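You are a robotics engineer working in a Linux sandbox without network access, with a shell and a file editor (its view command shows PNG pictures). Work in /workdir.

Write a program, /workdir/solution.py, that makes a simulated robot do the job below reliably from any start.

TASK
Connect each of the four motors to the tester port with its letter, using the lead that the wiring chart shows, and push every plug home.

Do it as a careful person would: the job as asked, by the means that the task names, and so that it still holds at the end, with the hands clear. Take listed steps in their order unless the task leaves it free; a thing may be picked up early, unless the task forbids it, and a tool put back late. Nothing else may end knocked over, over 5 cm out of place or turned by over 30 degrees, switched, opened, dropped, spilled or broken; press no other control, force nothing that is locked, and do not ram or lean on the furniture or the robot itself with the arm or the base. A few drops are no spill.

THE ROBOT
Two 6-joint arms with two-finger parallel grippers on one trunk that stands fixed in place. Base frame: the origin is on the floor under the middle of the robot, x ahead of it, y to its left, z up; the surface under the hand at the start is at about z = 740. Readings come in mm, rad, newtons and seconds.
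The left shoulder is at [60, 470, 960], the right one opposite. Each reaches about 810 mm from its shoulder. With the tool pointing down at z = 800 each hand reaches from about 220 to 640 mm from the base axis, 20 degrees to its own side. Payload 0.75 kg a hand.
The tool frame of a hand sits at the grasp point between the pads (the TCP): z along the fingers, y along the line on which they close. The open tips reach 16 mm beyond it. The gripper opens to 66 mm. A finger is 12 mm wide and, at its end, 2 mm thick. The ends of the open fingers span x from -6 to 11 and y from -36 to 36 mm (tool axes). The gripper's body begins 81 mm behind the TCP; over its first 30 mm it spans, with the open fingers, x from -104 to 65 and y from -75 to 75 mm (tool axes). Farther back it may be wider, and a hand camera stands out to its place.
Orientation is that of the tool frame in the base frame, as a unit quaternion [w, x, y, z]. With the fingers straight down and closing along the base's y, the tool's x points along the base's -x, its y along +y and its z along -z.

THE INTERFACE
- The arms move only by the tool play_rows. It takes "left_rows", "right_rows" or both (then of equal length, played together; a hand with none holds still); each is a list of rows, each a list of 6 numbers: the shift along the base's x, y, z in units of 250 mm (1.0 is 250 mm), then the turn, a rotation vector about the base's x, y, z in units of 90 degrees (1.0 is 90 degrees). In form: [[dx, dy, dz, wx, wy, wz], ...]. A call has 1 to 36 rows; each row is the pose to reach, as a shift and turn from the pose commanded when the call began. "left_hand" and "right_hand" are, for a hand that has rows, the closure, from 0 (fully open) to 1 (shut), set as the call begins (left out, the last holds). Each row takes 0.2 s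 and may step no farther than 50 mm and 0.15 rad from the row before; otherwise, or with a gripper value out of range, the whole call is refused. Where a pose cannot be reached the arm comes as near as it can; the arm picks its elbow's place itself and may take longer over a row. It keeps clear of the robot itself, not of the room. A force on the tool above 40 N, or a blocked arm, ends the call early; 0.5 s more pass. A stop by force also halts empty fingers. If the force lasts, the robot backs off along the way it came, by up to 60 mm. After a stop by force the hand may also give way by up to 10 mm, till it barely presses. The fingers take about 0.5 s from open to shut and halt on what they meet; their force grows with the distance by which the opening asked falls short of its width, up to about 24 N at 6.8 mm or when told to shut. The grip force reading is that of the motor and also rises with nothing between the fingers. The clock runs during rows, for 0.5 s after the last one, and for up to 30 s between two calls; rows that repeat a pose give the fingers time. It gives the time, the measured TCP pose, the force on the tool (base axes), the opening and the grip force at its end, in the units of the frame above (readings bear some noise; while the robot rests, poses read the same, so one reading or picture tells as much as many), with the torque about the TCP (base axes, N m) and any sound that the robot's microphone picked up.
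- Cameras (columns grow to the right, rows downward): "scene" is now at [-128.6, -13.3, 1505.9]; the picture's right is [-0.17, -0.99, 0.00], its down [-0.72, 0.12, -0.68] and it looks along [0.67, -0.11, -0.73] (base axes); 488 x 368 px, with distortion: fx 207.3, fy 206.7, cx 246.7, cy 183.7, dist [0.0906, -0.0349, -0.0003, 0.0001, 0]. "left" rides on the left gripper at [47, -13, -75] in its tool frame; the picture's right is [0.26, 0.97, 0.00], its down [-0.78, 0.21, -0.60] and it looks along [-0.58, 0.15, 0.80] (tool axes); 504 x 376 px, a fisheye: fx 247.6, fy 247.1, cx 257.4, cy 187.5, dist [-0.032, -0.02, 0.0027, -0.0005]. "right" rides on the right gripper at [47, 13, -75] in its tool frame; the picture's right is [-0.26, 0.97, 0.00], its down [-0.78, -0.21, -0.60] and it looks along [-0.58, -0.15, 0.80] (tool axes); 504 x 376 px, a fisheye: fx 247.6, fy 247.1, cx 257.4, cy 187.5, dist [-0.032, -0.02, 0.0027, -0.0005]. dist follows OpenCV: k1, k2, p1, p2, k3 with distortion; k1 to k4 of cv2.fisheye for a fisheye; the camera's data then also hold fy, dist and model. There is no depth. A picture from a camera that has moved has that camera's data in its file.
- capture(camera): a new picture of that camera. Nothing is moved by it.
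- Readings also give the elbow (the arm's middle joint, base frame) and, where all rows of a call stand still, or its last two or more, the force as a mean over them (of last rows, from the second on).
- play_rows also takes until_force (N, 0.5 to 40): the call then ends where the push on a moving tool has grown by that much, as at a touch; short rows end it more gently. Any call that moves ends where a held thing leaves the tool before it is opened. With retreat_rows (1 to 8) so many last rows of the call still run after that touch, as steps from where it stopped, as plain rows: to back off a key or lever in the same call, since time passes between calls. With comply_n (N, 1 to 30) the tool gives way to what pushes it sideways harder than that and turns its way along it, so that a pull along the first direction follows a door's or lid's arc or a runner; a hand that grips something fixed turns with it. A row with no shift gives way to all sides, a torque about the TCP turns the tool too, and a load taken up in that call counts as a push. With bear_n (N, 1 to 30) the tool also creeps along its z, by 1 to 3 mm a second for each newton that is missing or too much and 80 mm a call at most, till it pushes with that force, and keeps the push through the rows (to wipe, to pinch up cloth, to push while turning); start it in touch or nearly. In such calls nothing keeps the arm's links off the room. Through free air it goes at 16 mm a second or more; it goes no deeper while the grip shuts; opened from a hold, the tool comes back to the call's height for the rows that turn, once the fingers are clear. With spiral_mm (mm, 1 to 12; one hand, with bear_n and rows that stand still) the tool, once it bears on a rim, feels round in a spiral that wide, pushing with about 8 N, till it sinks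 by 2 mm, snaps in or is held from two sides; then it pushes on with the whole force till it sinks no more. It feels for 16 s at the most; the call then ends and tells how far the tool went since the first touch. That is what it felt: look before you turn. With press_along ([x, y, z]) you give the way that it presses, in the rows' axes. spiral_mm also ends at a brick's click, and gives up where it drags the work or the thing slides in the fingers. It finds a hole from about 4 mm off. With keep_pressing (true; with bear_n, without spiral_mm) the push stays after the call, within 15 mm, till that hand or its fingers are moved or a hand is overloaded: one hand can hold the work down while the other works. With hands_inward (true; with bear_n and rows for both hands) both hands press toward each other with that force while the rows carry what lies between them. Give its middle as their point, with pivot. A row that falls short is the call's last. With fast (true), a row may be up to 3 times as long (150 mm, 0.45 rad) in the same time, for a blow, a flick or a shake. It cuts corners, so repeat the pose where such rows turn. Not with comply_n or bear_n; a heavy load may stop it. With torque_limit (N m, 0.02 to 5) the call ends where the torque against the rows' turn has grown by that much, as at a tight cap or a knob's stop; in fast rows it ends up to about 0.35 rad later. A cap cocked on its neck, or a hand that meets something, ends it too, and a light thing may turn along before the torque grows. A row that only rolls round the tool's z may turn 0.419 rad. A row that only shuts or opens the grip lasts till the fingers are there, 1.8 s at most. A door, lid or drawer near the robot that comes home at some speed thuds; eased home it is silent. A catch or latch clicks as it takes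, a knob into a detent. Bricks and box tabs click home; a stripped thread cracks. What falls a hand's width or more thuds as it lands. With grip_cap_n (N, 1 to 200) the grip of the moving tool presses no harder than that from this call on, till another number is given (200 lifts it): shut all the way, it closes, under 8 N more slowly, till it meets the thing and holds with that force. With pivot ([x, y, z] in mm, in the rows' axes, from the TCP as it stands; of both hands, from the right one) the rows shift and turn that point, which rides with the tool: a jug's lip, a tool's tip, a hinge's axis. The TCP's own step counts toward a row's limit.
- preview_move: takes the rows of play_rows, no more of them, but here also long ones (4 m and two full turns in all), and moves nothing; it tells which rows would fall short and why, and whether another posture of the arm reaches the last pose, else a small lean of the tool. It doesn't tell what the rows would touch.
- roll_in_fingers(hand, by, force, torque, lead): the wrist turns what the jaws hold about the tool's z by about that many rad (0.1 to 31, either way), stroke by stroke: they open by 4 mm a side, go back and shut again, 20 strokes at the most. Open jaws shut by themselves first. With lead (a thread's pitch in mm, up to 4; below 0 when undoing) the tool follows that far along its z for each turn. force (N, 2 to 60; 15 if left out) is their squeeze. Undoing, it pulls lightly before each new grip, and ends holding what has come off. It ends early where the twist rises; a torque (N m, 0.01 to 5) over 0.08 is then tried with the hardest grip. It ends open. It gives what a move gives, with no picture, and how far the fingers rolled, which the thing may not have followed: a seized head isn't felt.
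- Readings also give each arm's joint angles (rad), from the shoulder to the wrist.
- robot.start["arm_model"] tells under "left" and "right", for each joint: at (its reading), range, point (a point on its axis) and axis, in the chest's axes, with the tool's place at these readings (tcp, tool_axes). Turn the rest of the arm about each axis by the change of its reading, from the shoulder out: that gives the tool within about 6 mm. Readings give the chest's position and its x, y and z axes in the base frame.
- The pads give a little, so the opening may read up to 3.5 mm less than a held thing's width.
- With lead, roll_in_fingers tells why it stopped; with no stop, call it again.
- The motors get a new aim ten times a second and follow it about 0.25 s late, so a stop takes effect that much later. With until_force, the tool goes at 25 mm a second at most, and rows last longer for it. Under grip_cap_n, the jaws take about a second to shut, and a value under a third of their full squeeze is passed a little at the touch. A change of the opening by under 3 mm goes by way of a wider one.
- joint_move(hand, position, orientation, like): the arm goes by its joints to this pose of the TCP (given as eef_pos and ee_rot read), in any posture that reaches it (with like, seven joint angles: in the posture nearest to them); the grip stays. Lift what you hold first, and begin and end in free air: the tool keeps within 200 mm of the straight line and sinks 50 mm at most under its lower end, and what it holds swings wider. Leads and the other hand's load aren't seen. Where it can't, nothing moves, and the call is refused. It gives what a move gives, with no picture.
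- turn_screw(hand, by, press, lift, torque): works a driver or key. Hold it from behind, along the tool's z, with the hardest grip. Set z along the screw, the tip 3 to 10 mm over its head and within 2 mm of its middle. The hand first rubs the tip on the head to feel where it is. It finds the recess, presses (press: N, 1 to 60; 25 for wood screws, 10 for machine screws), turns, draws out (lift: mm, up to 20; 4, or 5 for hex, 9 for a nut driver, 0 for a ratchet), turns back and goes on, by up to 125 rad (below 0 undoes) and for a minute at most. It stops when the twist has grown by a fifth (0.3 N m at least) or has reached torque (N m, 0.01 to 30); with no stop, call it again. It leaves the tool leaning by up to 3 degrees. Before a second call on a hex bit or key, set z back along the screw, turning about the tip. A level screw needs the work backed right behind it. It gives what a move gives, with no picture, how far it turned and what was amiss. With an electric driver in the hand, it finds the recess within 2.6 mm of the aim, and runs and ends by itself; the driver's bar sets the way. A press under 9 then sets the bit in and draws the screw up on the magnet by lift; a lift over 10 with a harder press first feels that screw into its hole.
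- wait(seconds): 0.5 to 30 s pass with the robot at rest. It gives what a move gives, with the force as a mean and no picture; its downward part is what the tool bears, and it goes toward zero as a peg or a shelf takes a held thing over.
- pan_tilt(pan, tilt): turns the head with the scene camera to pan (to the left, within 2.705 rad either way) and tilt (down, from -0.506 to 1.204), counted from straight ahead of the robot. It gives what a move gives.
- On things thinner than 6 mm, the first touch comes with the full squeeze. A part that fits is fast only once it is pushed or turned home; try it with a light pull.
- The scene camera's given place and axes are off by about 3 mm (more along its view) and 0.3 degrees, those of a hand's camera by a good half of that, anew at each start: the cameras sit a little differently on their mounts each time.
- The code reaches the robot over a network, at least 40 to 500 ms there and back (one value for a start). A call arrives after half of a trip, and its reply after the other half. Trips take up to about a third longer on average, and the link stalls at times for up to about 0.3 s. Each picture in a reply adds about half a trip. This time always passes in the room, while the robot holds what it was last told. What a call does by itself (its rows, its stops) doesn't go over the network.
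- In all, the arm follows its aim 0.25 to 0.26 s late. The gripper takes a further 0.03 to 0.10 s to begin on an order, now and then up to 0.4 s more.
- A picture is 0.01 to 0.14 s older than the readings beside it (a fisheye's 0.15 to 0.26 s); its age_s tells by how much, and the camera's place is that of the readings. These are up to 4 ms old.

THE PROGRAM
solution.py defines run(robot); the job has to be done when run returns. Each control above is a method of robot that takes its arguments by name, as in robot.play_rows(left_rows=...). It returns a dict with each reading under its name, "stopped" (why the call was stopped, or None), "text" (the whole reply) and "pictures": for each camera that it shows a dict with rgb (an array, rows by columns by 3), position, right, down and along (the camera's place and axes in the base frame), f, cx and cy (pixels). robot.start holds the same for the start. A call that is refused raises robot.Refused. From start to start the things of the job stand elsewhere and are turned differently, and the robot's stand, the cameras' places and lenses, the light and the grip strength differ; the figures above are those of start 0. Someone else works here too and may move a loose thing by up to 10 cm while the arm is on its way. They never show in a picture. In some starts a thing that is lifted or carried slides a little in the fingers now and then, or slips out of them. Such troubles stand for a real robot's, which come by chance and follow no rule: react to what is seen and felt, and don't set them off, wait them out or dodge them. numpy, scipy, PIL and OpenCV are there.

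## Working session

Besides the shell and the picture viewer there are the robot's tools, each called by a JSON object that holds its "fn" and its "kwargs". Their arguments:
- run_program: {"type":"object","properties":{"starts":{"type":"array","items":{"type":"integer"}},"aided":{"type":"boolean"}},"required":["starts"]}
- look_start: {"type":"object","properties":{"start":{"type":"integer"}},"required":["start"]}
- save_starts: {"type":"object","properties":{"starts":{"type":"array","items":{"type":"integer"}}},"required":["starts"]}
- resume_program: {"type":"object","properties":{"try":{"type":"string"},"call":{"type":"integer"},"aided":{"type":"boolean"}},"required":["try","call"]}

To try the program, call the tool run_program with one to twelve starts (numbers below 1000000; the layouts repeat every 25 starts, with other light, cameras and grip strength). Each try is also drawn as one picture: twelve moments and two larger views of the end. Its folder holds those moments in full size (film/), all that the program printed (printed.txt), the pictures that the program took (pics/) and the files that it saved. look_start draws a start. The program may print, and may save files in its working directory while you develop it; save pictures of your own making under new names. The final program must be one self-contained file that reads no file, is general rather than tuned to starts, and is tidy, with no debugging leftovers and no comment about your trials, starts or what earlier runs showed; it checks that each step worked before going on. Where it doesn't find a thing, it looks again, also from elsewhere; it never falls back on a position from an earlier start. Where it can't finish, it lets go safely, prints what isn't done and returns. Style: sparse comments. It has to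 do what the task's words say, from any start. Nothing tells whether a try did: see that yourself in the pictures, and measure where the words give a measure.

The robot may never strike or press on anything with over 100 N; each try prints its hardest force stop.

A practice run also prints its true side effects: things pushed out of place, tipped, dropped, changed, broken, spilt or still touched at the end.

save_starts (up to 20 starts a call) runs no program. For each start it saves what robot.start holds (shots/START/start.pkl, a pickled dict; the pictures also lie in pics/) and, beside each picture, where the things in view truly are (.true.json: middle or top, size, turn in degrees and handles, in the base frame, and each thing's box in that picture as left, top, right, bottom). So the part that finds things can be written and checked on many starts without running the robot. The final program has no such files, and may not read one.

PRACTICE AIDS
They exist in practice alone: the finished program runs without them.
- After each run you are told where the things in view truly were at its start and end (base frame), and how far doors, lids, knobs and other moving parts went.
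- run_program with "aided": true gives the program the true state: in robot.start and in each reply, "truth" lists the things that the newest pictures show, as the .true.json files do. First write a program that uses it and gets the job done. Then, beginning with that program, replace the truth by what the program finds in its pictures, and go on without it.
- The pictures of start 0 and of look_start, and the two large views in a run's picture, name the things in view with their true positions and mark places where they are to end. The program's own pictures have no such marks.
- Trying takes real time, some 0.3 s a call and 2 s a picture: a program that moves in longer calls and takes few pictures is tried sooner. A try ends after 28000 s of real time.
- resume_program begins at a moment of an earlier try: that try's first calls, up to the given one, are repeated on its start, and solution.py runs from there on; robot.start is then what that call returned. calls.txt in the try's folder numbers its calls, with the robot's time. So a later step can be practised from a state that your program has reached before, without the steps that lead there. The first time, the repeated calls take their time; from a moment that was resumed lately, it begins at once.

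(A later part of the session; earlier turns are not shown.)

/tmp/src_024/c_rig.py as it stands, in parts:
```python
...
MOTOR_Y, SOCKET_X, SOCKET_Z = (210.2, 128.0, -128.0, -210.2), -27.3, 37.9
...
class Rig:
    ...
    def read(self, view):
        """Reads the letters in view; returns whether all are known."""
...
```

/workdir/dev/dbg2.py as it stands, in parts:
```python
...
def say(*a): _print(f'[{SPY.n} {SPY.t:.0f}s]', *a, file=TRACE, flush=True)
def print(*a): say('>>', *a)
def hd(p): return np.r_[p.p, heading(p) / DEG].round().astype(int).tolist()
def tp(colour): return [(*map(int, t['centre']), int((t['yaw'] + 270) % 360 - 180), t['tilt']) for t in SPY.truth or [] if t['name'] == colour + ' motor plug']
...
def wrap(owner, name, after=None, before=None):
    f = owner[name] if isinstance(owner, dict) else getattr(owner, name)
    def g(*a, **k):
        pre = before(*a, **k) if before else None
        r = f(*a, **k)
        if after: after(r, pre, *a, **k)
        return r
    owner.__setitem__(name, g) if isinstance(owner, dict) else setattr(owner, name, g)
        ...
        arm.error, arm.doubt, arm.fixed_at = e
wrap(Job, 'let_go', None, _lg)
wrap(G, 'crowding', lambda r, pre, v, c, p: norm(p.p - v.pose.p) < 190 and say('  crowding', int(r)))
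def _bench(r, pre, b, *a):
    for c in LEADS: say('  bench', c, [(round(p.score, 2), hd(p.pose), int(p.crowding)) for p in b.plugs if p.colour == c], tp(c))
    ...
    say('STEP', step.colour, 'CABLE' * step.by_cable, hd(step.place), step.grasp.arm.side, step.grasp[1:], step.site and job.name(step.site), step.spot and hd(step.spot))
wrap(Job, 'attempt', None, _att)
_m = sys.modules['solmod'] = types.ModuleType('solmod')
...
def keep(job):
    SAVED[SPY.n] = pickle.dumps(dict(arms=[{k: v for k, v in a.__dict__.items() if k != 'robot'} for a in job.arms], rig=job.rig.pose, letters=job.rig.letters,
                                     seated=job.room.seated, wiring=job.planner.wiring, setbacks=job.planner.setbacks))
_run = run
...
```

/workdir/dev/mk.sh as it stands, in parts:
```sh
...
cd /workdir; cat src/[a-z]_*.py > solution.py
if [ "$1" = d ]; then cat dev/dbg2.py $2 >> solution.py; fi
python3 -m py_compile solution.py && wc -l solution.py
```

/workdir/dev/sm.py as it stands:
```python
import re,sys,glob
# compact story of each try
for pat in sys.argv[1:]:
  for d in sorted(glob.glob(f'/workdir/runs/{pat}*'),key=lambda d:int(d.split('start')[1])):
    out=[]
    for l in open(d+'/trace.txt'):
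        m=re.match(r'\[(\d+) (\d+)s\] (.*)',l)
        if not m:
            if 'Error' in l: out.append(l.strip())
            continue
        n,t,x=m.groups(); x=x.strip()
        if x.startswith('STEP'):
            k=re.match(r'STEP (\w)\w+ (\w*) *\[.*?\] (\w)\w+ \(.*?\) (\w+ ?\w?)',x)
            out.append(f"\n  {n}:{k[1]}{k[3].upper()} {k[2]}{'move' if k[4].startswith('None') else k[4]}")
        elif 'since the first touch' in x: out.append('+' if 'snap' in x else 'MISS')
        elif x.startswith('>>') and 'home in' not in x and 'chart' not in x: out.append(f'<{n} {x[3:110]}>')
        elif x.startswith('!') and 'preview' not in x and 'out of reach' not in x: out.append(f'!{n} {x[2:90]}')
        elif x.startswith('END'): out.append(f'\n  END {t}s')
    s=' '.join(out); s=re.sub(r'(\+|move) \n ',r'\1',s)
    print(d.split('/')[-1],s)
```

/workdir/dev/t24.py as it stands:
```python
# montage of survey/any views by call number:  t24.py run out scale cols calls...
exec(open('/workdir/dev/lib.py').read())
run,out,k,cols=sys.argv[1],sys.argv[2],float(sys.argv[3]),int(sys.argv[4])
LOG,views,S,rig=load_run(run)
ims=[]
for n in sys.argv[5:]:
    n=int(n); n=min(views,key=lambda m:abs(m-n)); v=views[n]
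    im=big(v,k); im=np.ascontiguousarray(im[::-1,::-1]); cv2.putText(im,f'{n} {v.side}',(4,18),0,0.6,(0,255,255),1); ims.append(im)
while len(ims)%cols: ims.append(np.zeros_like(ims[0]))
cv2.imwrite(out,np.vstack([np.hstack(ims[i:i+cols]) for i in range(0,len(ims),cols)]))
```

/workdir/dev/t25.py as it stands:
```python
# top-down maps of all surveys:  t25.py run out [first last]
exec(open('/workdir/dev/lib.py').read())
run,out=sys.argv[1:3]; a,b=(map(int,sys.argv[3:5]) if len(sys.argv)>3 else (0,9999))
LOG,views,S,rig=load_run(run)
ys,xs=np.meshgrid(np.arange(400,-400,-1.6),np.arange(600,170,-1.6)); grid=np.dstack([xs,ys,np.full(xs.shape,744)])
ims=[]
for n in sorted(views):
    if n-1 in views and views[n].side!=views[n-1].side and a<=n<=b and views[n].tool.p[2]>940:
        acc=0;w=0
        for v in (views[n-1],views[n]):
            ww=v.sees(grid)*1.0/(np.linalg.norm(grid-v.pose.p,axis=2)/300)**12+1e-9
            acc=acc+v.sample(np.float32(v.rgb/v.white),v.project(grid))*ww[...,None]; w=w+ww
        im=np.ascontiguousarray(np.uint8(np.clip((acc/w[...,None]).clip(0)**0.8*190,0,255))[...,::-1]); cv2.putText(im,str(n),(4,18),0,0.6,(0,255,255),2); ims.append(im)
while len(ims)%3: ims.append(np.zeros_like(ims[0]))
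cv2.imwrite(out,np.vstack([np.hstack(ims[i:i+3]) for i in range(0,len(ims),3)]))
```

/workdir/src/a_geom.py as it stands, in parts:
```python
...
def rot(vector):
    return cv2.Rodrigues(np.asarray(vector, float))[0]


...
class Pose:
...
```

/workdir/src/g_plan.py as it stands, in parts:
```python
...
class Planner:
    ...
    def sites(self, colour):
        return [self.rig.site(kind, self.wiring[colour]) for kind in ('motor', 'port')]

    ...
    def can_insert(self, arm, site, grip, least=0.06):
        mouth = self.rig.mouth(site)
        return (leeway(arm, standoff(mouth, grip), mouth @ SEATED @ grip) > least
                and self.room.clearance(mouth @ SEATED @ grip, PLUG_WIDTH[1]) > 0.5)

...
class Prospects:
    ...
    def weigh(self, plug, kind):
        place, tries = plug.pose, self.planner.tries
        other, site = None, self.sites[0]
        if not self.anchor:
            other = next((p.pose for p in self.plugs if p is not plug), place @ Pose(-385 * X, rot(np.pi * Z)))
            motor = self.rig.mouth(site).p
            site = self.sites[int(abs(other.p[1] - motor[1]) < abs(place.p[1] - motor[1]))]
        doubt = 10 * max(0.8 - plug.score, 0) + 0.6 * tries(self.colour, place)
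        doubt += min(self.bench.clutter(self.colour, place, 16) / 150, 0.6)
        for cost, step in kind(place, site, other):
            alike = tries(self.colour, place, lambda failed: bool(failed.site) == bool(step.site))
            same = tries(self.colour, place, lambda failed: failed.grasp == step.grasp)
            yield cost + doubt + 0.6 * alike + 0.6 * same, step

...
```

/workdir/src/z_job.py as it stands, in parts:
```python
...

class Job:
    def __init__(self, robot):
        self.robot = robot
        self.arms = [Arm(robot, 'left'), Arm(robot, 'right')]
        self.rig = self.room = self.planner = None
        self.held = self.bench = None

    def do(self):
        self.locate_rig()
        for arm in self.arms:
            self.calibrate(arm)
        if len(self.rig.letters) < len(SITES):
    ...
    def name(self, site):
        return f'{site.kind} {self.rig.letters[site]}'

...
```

```bash
cd /workdir; python3 - <<'E'
s=open('src/g_plan.py').read()
s=s.replace('''        other, site = None, self.sites[0]
        if not self.anchor:
            other = next((p.pose for p in self.plugs if p is not plug), place @ Pose(-385 * X, rot(np.pi * Z)))
            motor = self.rig.mouth(site).p
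            site = self.sites[int(abs(other.p[1] - motor[1]) < abs(place.p[1] - motor[1]))]
''','''        other, site = None, self.sites[0]
        if not self.anchor:
            other = next((p.pose for p in self.plugs if p is not plug), place @ Pose(-385 * X, rot(np.pi * Z)))
            site = self.sites[int((other.p[1] - place.p[1]) * MOTOR_Y[site.index] > 0)]
''')
open('src/g_plan.py','w').write(s)
s=open('src/z_job.py').read()
s=s.replace('''        mouth = self.rig.mouth(site)
        axis = mouth.R[:, 0]
''','''        sideways, upward = AIM[site.kind]
        mouth = self.rig.mouth(site) @ Pose((0, arm.sign * sideways, upward))
        axis = mouth.R[:, 0]
''')
s=s.replace("\n\n\nclass Job","\n# Pushing makes the hand give way inward and downward, so it aims a little off the mouth.\nAIM = {'motor': (0.3, 0.8), 'port': (0.9, 0.0)}\n\n\nclass Job")
open('src/z_job.py','w').write(s)
s=open('dev/dbg2.py').read()
a=s.index("def _bench("); b=s.index("wrap(Job, 'attempt'")
s=s[:a]+'''def _bench(r, pre, b, c):
    if not pre: say('  bench', c, [(round(float(p.score), 2), hd(p.pose)) for p in r], tp(c))
wrap(Bench, 'plugs', _bench, lambda b, c: c in b.found)
def _att(job, step):
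    keep(job)
    say('STEP', step.colour, 'CABLE' * step.by_cable, hd(step.place), step.grasp.arm.side, step.grasp[1:], step.site and job.name(step.site), step.spot and hd(step.spot))
'''+s[b:]
s=s.replace("wiring=job.planner.wiring, setbacks=job.planner.setbacks))","wiring=job.planner.wiring))")
s=s.replace("wrap(Job, 'let_go', None, _lg)\n","")
open('dev/dbg2.py','w').write(s)
E
sed -i "s/views\[n\].tool.p\[2\]>940/views[n].tool.p[2]>940/" dev/t25.py; dev/mk.sh d
```

```text
1603 solution.py
```

{"fn": "run_program", "kwargs": {"starts": [0,1,3,4,6,7], "aided": true}}

```text
start 0: the program ran to its end; ended at 570 s after 310 calls; force stops 0; side effects: none; picture: runs/026_start0/film.png
truly, at the start (base frame, mm): blue motor lead middle [275.0, 10.0, 743.0]; blue motor plug middle [258.0, 201.0, 746.0], turned 5.0 degrees; blue motor plug middle [292.0, -182.0, 746.0], turned -175.0 degrees; red motor lead middle [359.0, 33.0, 743.0]; red motor plug middle [376.0, 224.0, 746.0], turned -5.0 degrees; red motor plug middle [342.0, -158.0, 746.0], turned 175.0 degrees; yellow motor lead middle [394.0, -132.0, 743.0]; yellow motor plug middle [368.0, 58.0, 746.0], turned 8.0 degrees; yellow motor plug middle [420.0, -322.0, 746.0], turned -172.0 degrees; green motor lead middle [447.0, -46.0, 744.0]; green motor plug middle [499.0, 138.0, 746.0], turned -14.0 degrees; green motor plug middle [382.0, -226.0, 746.0], turned 156.0 degrees; control board middle [455.0, -435.0, 750.0], turned -93.0 degrees; fan bridge middle [305.0, -470.0, 750.0], turned -87.0 degrees; wiring chart middle [720.0, -5.0, 873.0], turned -96.0 degrees; towel tray middle [440.0, 455.0, 752.0], turned -90.0 degrees
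truly, at the end (base frame, mm): blue motor lead middle [475.0, -123.0, 796.0]; blue motor plug middle [540.0, -29.0, 784.0], turned 91.0 degrees; blue motor plug middle [505.0, -220.0, 779.0], turned -90.0 degrees; red motor lead middle [459.0, 82.0, 780.0]; red motor plug middle [505.0, 118.0, 779.0], turned -90.0 degrees; red motor plug middle [540.0, 47.0, 784.0], turned 90.0 degrees; yellow motor lead middle [464.0, -101.0, 781.0]; yellow motor plug middle [539.0, -67.0, 784.0], turned 90.0 degrees; yellow motor plug middle [505.0, -138.0, 779.0], turned -90.0 degrees; green motor lead middle [492.0, 105.0, 774.0]; green motor plug middle [505.0, 200.0, 779.0], turned -90.0 degrees; green motor plug middle [540.0, 9.0, 784.0], turned 90.0 degrees; control board middle [455.0, -435.0, 750.0], turned -93.0 degrees; towel tray middle [440.0, 455.0, 752.0], turned -90.0 degrees; fan bridge middle [305.0, -470.0, 750.0], turned -87.0 degrees; wiring chart middle [720.0, -5.0, 873.0], turned -96.0 degrees

start 1: the program ran to its end; ended at 482 s after 260 calls; force stops 0; side effects: none; picture: runs/026_start1/film.png
truly, at the start (base frame, mm): blue motor lead middle [407.0, 47.0, 743.0]; blue motor plug middle [458.0, 232.0, 746.0], turned -15.0 degrees; blue motor plug middle [357.0, -138.0, 746.0], turned 164.0 degrees; red motor lead middle [343.0, 130.0, 743.0]; red motor plug middle [349.0, 322.0, 746.0], turned -2.0 degrees; red motor plug middle [337.0, -62.0, 746.0], turned 178.0 degrees; yellow motor lead middle [429.0, 53.0, 744.0]; yellow motor plug middle [391.0, 239.0, 746.0], turned 3.0 degrees; yellow motor plug middle [472.0, -132.0, 746.0], turned -176.0 degrees; green motor lead middle [478.0, 106.0, 743.0]; green motor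 plug middle [469.0, 297.0, 746.0], turned 6.0 degrees; green motor plug middle [484.0, -86.0, 746.0], turned -178.0 degrees; towel tray middle [440.0, 555.0, 752.0], turned -90.0 degrees; fan bridge middle [305.0, -370.0, 750.0], turned -87.0 degrees
truly, at the end (base frame, mm): blue motor lead middle [472.0, 6.0, 777.0]; blue motor plug middle [540.0, 71.0, 784.0], turned 88.0 degrees; blue motor plug middle [505.0, -120.0, 779.0], turned -90.0 degrees; red motor lead middle [459.0, 179.0, 779.0]; red motor plug middle [505.0, 218.0, 779.0], turned -90.0 degrees; red motor plug middle [540.0, 147.0, 784.0], turned 91.0 degrees; yellow motor lead middle [425.0, 72.0, 764.0]; yellow motor plug middle [489.0, 73.0, 769.0], turned 149.0 degrees; yellow motor plug middle [486.0, -60.0, 747.0], turned -132.0 degrees; green motor lead middle [484.0, 207.0, 778.0]; green motor plug middle [505.0, 300.0, 779.0], turned -90.0 degrees; green motor plug middle [540.0, 109.0, 784.0], turned 89.0 degrees; control board middle [455.0, -335.0, 750.0], turned -93.0 degrees; fan bridge middle [305.0, -370.0, 750.0], turned -87.0 degrees; towel tray middle [440.0, 555.0, 752.0], turned -90.0 degrees; wiring chart middle [717.0, 101.0, 873.0], turned -98.0 degrees

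start 3: the program ran to its end; ended at 876 s after 461 calls; force stops 0; side effects: none; picture: runs/026_start3/film.png
truly, at the start (base frame, mm): blue motor lead middle [279.0, -135.0, 743.0]; blue motor plug middle [297.0, 56.0, 746.0], turned -2.0 degrees; blue motor plug middle [246.0, -324.0, 746.0], turned 169.0 degrees; red motor lead middle [462.0, -47.0, 743.0]; red motor plug middle [448.0, 145.0, 746.0], turned 4.0 degrees; red motor plug middle [464.0, -238.0, 746.0], turned 178.0 degrees; yellow motor lead middle [347.0, -7.0, 743.0]; yellow motor plug middle [303.0, 180.0, 746.0], turned 13.0 degrees; yellow motor plug middle [390.0, -194.0, 746.0], turned -167.0 degrees; green motor lead middle [460.0, 28.0, 744.0]; green motor plug middle [488.0, 217.0, 746.0], turned -4.0 degrees; green motor plug middle [429.0, -161.0, 746.0], turned 174.0 degrees; control board middle [455.0, -435.0, 750.0], turned -93.0 degrees; fan bridge middle [305.0, -470.0, 750.0], turned -87.0 degrees
truly, at the end (base frame, mm): blue motor lead middle [472.0, -123.0, 795.0]; blue motor plug middle [540.0, -29.0, 784.0], turned 90.0 degrees; blue motor plug middle [505.0, -220.0, 779.0], turned -90.0 degrees; red motor lead middle [467.0, 84.0, 781.0]; red motor plug middle [505.0, 118.0, 779.0], turned -90.0 degrees; red motor plug middle [540.0, 47.0, 786.0], turned -89.0 degrees; yellow motor lead middle [465.0, -100.0, 782.0]; yellow motor plug middle [539.0, -67.0, 784.0], turned 89.0 degrees; yellow motor plug middle [505.0, -138.0, 779.0], turned -90.0 degrees; green motor lead middle [478.0, 103.0, 777.0]; green motor plug middle [505.0, 200.0, 779.0], turned -90.0 degrees; green motor plug middle [540.0, 9.0, 784.0], turned 90.0 degrees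; control board middle [455.0, -435.0, 750.0], turned -93.0 degrees; towel tray middle [440.0, 455.0, 752.0], turned -90.0 degrees; fan bridge middle [305.0, -470.0, 750.0], turned -87.0 degrees; wiring chart middle [744.0, -74.0, 873.0], turned -80.0 degrees

start 4: the program ran to its end; ended at 538 s after 957 calls; force stops 0; side effects: none; picture: runs/026_start4/film.png
truly, at the start (base frame, mm): blue motor lead middle [302.0, -139.0, 743.0]; blue motor plug middle [364.0, 43.0, 746.0], turned -19.0 degrees; blue motor plug middle [239.0, -320.0, 746.0], turned 161.0 degrees; red motor lead middle [349.0, 32.0, 743.0]; red motor plug middle [349.0, 224.0, 746.0], turned 0.0 degrees; red motor plug middle [349.0, -160.0, 746.0], turned 180.0 degrees; yellow motor lead middle [383.0, -108.0, 744.0]; yellow motor plug middle [418.0, 80.0, 746.0], turned -14.0 degrees; yellow motor plug middle [360.0, -299.0, 746.0], turned 174.0 degrees; green motor lead middle [397.0, -38.0, 743.0]; green motor plug middle [368.0, 151.0, 746.0], turned 4.0 degrees; green motor plug middle [425.0, -228.0, 746.0], turned -174.0 degrees; towel tray middle [440.0, 455.0, 752.0], turned -90.0 degrees; fan bridge middle [305.0, -470.0, 750.0], turned -87.0 degrees; control board middle [455.0, -435.0, 750.0], turned -93.0 degrees
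truly, at the end (base frame, mm): blue motor lead middle [248.0, -22.0, 743.0]; blue motor plug middle [236.0, 170.0, 746.0], turned 3.0 degrees; blue motor plug middle [262.0, -213.0, 746.0], turned -176.0 degrees; red motor lead middle [463.0, 77.0, 775.0]; red motor plug middle [505.0, 118.0, 779.0], turned -90.0 degrees; red motor plug middle [540.0, 47.0, 784.0], turned 90.0 degrees; yellow motor lead middle [464.0, -104.0, 781.0]; yellow motor plug middle [540.0, -68.0, 785.0], turned 91.0 degrees; yellow motor plug middle [505.0, -138.0, 779.0], turned -89.0 degrees; green motor lead middle [493.0, -44.0, 774.0]; green motor plug middle [412.0, 1.0, 746.0], turned 0.0 degrees; green motor plug middle [540.0, 9.0, 784.0], turned 89.0 degrees; fan bridge middle [305.0, -470.0, 750.0], turned -87.0 degrees; control board middle [455.0, -435.0, 750.0], turned -93.0 degrees; towel tray middle [440.0, 455.0, 752.0], turned -90.0 degrees

start 6: the program ran to its end; ended at 597 s after 301 calls; force stops 0; side effects: none; picture: runs/026_start6/film.png
truly, at the start (base frame, mm): blue motor lead middle [318.0, -53.0, 743.0]; blue motor plug middle [313.0, 139.0, 746.0], turned 2.0 degrees; blue motor plug middle [323.0, -245.0, 746.0], turned -178.0 degrees; red motor lead middle [471.0, -111.0, 743.0]; red motor plug middle [470.0, 81.0, 746.0], turned 1.0 degrees; red motor plug middle [472.0, -303.0, 746.0], turned -179.0 degrees; yellow motor lead middle [449.0, -55.0, 743.0]; yellow motor plug middle [458.0, 136.0, 746.0], turned -6.0 degrees; yellow motor plug middle [441.0, -247.0, 746.0], turned 177.0 degrees; green motor lead middle [490.0, -26.0, 743.0]; green motor plug middle [496.0, 165.0, 746.0], turned -2.0 degrees; green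 motor plug middle [484.0, -218.0, 746.0], turned 176.0 degrees; control board middle [455.0, -435.0, 750.0], turned -93.0 degrees; fan bridge middle [305.0, -470.0, 750.0], turned -87.0 degrees; towel tray middle [440.0, 455.0, 752.0], turned -90.0 degrees; wiring chart middle [719.0, -26.0, 873.0], turned -81.0 degrees
truly, at the end (base frame, mm): blue motor lead middle [474.0, -123.0, 796.0]; blue motor plug middle [540.0, -28.0, 784.0], turned 89.0 degrees; blue motor plug middle [505.0, -220.0, 779.0], turned -90.0 degrees; red motor lead middle [459.0, 79.0, 775.0]; red motor plug middle [504.0, 118.0, 778.0], turned -91.0 degrees; red motor plug middle [539.0, 47.0, 784.0], turned 88.0 degrees; yellow motor lead middle [461.0, -100.0, 780.0]; yellow motor plug middle [539.0, -67.0, 784.0], turned 90.0 degrees; yellow motor plug middle [505.0, -138.0, 779.0], turned -89.0 degrees; green motor lead middle [483.0, 111.0, 780.0]; green motor plug middle [505.0, 200.0, 779.0], turned -90.0 degrees; green motor plug middle [540.0, 9.0, 784.0], turned 89.0 degrees; control board middle [455.0, -435.0, 750.0], turned -93.0 degrees; fan bridge middle [305.0, -470.0, 750.0], turned -87.0 degrees; towel tray middle [440.0, 455.0, 752.0], turned -90.0 degrees; wiring chart middle [719.0, -26.0, 873.0], turned -81.0 degrees

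start 7: the program ran to its end; ended at 680 s after 375 calls; force stops 0; side effects: none; picture: runs/026_start7/film.png
truly, at the start (base frame, mm): blue motor lead middle [305.0, 2.0, 743.0]; blue motor plug middle [308.0, 194.0, 746.0], turned -1.0 degrees; blue motor plug middle [301.0, -190.0, 746.0], turned 179.0 degrees; red motor lead middle [366.0, 0.0, 743.0]; red motor plug middle [362.0, 193.0, 746.0], turned 1.0 degrees; red motor plug middle [370.0, -191.0, 746.0], turned -179.0 degrees; yellow motor lead middle [404.0, -110.0, 743.0]; yellow motor plug middle [408.0, 82.0, 746.0], turned -1.0 degrees; yellow motor plug middle [400.0, -302.0, 746.0], turned 179.0 degrees; green motor lead middle [475.0, -26.0, 743.0]; green motor plug middle [443.0, 163.0, 746.0], turned 10.0 degrees; green motor plug middle [507.0, -216.0, 746.0], turned -170.0 degrees; control board middle [455.0, -485.0, 750.0], turned -93.0 degrees; fan bridge middle [305.0, -520.0, 750.0], turned -87.0 degrees; wiring chart middle [721.0, -60.0, 873.0], turned -74.0 degrees
truly, at the end (base frame, mm): blue motor lead middle [473.0, -172.0, 796.0]; blue motor plug middle [540.0, -79.0, 784.0], turned 89.0 degrees; blue motor plug middle [505.0, -270.0, 779.0], turned -90.0 degrees; red motor lead middle [400.0, -22.0, 755.0]; red motor plug middle [504.0, 68.0, 778.0], turned -89.0 degrees; red motor plug middle [482.0, -113.0, 747.0], turned -72.0 degrees; yellow motor lead middle [463.0, -153.0, 782.0]; yellow motor plug middle [540.0, -117.0, 784.0], turned 90.0 degrees; yellow motor plug middle [504.0, -188.0, 779.0], turned -89.0 degrees; green motor lead middle [487.0, -7.0, 780.0]; green motor plug middle [503.0, 146.0, 779.0], turned -72.0 degrees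; green motor plug middle [542.0, -48.0, 789.0], turned 73.0 degrees; towel tray middle [440.0, 405.0, 752.0], turned -90.0 degrees; control board middle [455.0, -485.0, 750.0], turned -93.0 degrees; fan bridge middle [305.0, -520.0, 750.0], turned -87.0 degrees; wiring chart middle [721.0, -60.0, 873.0], turned -74.0 degrees
```

```bash
cd /workdir; python3 dev/sm.py 026 | cut -c1-420
```

```text
026_start0 
  26:gR move 43:gR move 59:gL motor Y + 91:gL port Y + 122:yR motor E + 153:yR port E + 177:rL motor X + 208:rL port X MISS + 248:bR motor Z MISS + 283:bR port Z + END 570s
026_start1 
  26:gL motor Y + 51:gL port Y + 81:yR motor E + 105:yL port E + !133 play_rows ['heard: pop'] 
  136:bR motor Z + 161:bL move 183:bL port Z + !203 play_rows ['heard: pop'] 
  207:rL motor X + 234:rL port X + END 482s
026_start3 
  30:gL move 46:gL motor Y + 77:gL port Y + 102:rL motor X + 127:rL port X <136 red lead: the plug has shifted too far in the fingers> 
  145:rR move <170 red lead: the fingers closed to 19.5 mm> 
  176:rR move <185 red lead: the fingers closed to 10.9 mm> 
  191:rL CABLEmove 208:rL port X <218 red lead: the fingers closed to 19.0 mm> 
  225:rL port X <235 red lead: the fingers closed to 19.0 mm> 
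  241:rL move <246 red lead: the fingers closed to 0.0 mm> 
  252:rL port X MISS + 298:yR motor E + 327:yR port E + 366:bL move 393:bR motor Z MISS + 433:bR port Z + END 876s
026_start4 
  26:gL motor Y + 53:gL port Y + 82:yR motor E + 119:yR port E !128 play_rows ['heard: pop'] + 152:rL motor X + 183:rL port X + 225:bL move <955 stopping: no remaining plug can be found or reached> 
  END 538s
026_start6 
  26:gL move 44:gL motor Y + 73:gL port Y + 103:rL motor X + 131:rR move 145:rL port X + 177:yR motor E + 206:yR port E + 239:bR motor Z + 273:bR port Z + END 597s
026_start7 
  26:gL motor Y + 57:gR port Y MISS + 107:yR motor E + 138:yR port E + 171:rL motor X + 203:rR port X + !234 play_rows ['heard: pop'] 
  237:bR motor Z + 265:bR port Z MISS MISS MISS MISS <336 blue lead: the plug did not go into port Z> 
  345:bR port Z + !370 play_rows ['heard: pop'] 
  END 680s
```

```bash
cd /workdir; for x in "1 122 135" "1 195 205" "4 119 131" "7 224 236" "7 362 372"; do set -- $x; echo "== $x"; awk -v a=$2 -v b=$3 '{n=substr($1,2)+0; if(n>=a&&n<=b)print}' runs/026_start$1/trace.txt | cut -c1-170 | grep -v "fix\|fit" | head -12; done; python3 - <<'E'
import pickle,numpy as np
for s,a,b in ((1,128,134),(1,199,204),(4,124,130),(7,229,235),(7,366,371)):
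    L=pickle.load(open(f'/workdir/runs/026_start{s}/log.pkl','rb')); print(s)
    for i in range(a,b+1):
        n,k,r=L[i]; side='left' if ('left_rows' in k or k.get('hand')=='left' or k.get('camera')=='left') else 'right'
        print('  ',i,n,side,len(k.get(side+'_rows',[])),r.get(side+'_eef_pos'),r.get('heard',''))
E
```

```text
== 1 122 135
[127 240s]   approach [1.9, 0.6, 0.7, 1.0, 1.3] [0.4 1.2 1. ] F [-3.6  7.4  3.6]
[128 249s]   ! play_rows ['the left tool went since the first touch: [-4.6, 0.1, -8.2]', 'heard: snap', 'stopped in row 3 (left hand): it sank and bears again, or is held
[128 249s]   stay {'bear_n': 15, 'spiral_mm': 4} opening 16.0 moved [ -3.1  -1.3 -10.7]
[129 250s]   stay {'opening': 26} opening 25.8 moved [ 0.1 -0.2  0.3]
[132 253s] >> yellow lead: home in port E
[133 258s]   ! play_rows ['heard: pop']
[135 258s]   bench blue [(0.96, [363, -136, 746, -105]), (0.91, [463, 234, 746, 75])] [(458, 233, 746, 75, 90), (357, -138, 746, -105, 90)]
== 1 195 205
[197 371s]   approach [0.2] [ 0.1  0.2 -1.3] F [-5.2  5.3  3.6]
[198 380s]   ! play_rows ['the left tool went since the first touch: [-3.3, 2.0, -8.5]', 'heard: snap', 'stopped in row 3 (left hand): it sank and bears again, or is held
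[198 380s]   stay {'bear_n': 15, 'spiral_mm': 4} opening 16.0 moved [-1.7  0.3 -8.4]
[199 382s]   stay {'opening': 26} opening 25.8 moved [-0.4 -0.4  0. ]
[202 384s] >> blue lead: home in port Z
[203 389s]   ! play_rows ['heard: pop']
== 4 119 131
[119 204s] STEP yellow  [474, 85, 746, 34] right (41, 0, 0) port E None
[121 214s]   crowding 54
[125 219s]   approach [2.1, 1.1] [0.6 0.9 1. ] F [-3.9 -6.4  2.9]
[126 221s]   stay {'opening': 0} opening 16.0 moved [-0.8  1.5  0.2]
[128 228s]   ! play_rows ['heard: pop']
== 7 224 236
[227 401s]   approach [1.7, 2.0, 1.8, 1.1, 1.2] [ 0.1  1.2 -0.2] F [-3.6 -5.3  2.8]
[228 410s]   ! play_rows ['the right tool went since the first touch: [-2.1, -3.8, -8.5]', 'heard: snap', 'stopped in row 3 (right hand): it sank and bears again, or is h
[228 410s]   stay {'bear_n': 15, 'spiral_mm': 4} opening 15.9 moved [ -0.2  -2.7 -10.7]
[229 411s]   stay {'opening': 26} opening 25.9 moved [-0.   0.   0.1]
[232 414s] >> red lead: home in port X
[234 420s]   ! play_rows ['heard: pop']
[236 420s]   bench blue [(0.95, [300, 193, 746, 90]), (0.92, [294, -192, 746, -90])] [(308, 194, 746, 89, 90), (301, -190, 746, -91, 90)]
== 7 362 372
[368 663s]   approach [3.0, 2.1, 2.1, 0.9, 2.2] [-0.4  2.1 -0.3] F [-3.5 -4.6  3.9]
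[369 670s]   ! play_rows ['the right tool went since the first touch: [-2.5, -3.4, -8.3]', 'heard: snap', 'stopped in row 3 (right hand): it sank and bears again, or is h
[369 670s]   stay {'bear_n': 15, 'spiral_mm': 4} opening 15.9 moved [-0.4 -3.3 -8.4]
[370 672s]   ! play_rows ['heard: pop']
[370 672s]   stay {'opening': 26} opening 25.9 moved [-0.2  0.9  0. ]
1
   128 play_rows left 3 [519.2, 26.2, 792.3] snap
   129 play_rows left 3 [519.3, 26.0, 792.6] 
   130 joint_move left 0 [519.1, 26.1, 792.3] 
   131 play_rows left 4 [481.4, 28.7, 814.8] 
   132 capture left 0 None 
   133 play_rows left 20 [385.4, 304.0, 987.8] pop
   134 capture left 0 None 
1
   199 play_rows left 3 [521.0, 63.2, 789.4] 
   200 joint_move left 0 [520.7, 63.5, 789.0] 
   201 play_rows left 4 [483.2, 65.4, 812.8] 
   202 capture left 0 None 
   203 play_rows left 20 [328.2, 302.3, 988.7] pop
   204 play_rows right 3 [331.4, -179.6, 990.7] 
4
   124 play_rows right 1 [454.2, 89.0, 773.3] 
   125 play_rows right 3 [455.5, 91.5, 764.8] 
   126 play_rows right 3 [454.6, 93.0, 765.0] 
   127 play_rows right 4 [454.3, 92.5, 806.8] 
   128 play_rows right 26 [492.0, -37.2, 843.5] pop
   129 play_rows right 5 [497.8, -55.5, 837.1] 
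   130 capture right 0 None 
7
   229 play_rows right 3 [524.2, 4.3, 795.3] 
   230 joint_move right 0 [524.0, 4.1, 794.9] 
   231 play_rows right 4 [486.5, 2.7, 818.6] 
   232 capture right 0 None 
   233 play_rows left 2 [328.1, 203.3, 989.3] 
   234 play_rows right 22 [335.4, -280.2, 991.9] pop
   235 capture left 0 None 
7
   366 play_rows right 2 [521.8, -69.0, 804.2] 
   367 play_rows right 1 [521.2, -74.0, 807.7] 
   368 play_rows right 2 [522.2, -67.3, 803.1] 
   369 play_rows right 3 [521.6, -70.3, 794.6] snap
   370 play_rows right 3 [521.4, -69.4, 794.6] pop
   371 joint_move right 0 [520.6, -69.7, 793.7] 
```

```bash
cd /workdir; python3 dev/t24.py 026_start1 /tmp/a.png 1 3 118 122 131 186 192 201; python3 dev/t24.py 026_start7 /tmp/b.png 1 3 218 222 232 355 360 368; python3 -c "
import cv2,numpy as np
cv2.imwrite('/tmp/c.png',np.vstack([cv2.imread('/tmp/a.png'),cv2.imread('/tmp/b.png')]))"
```

```text
(no output)
```

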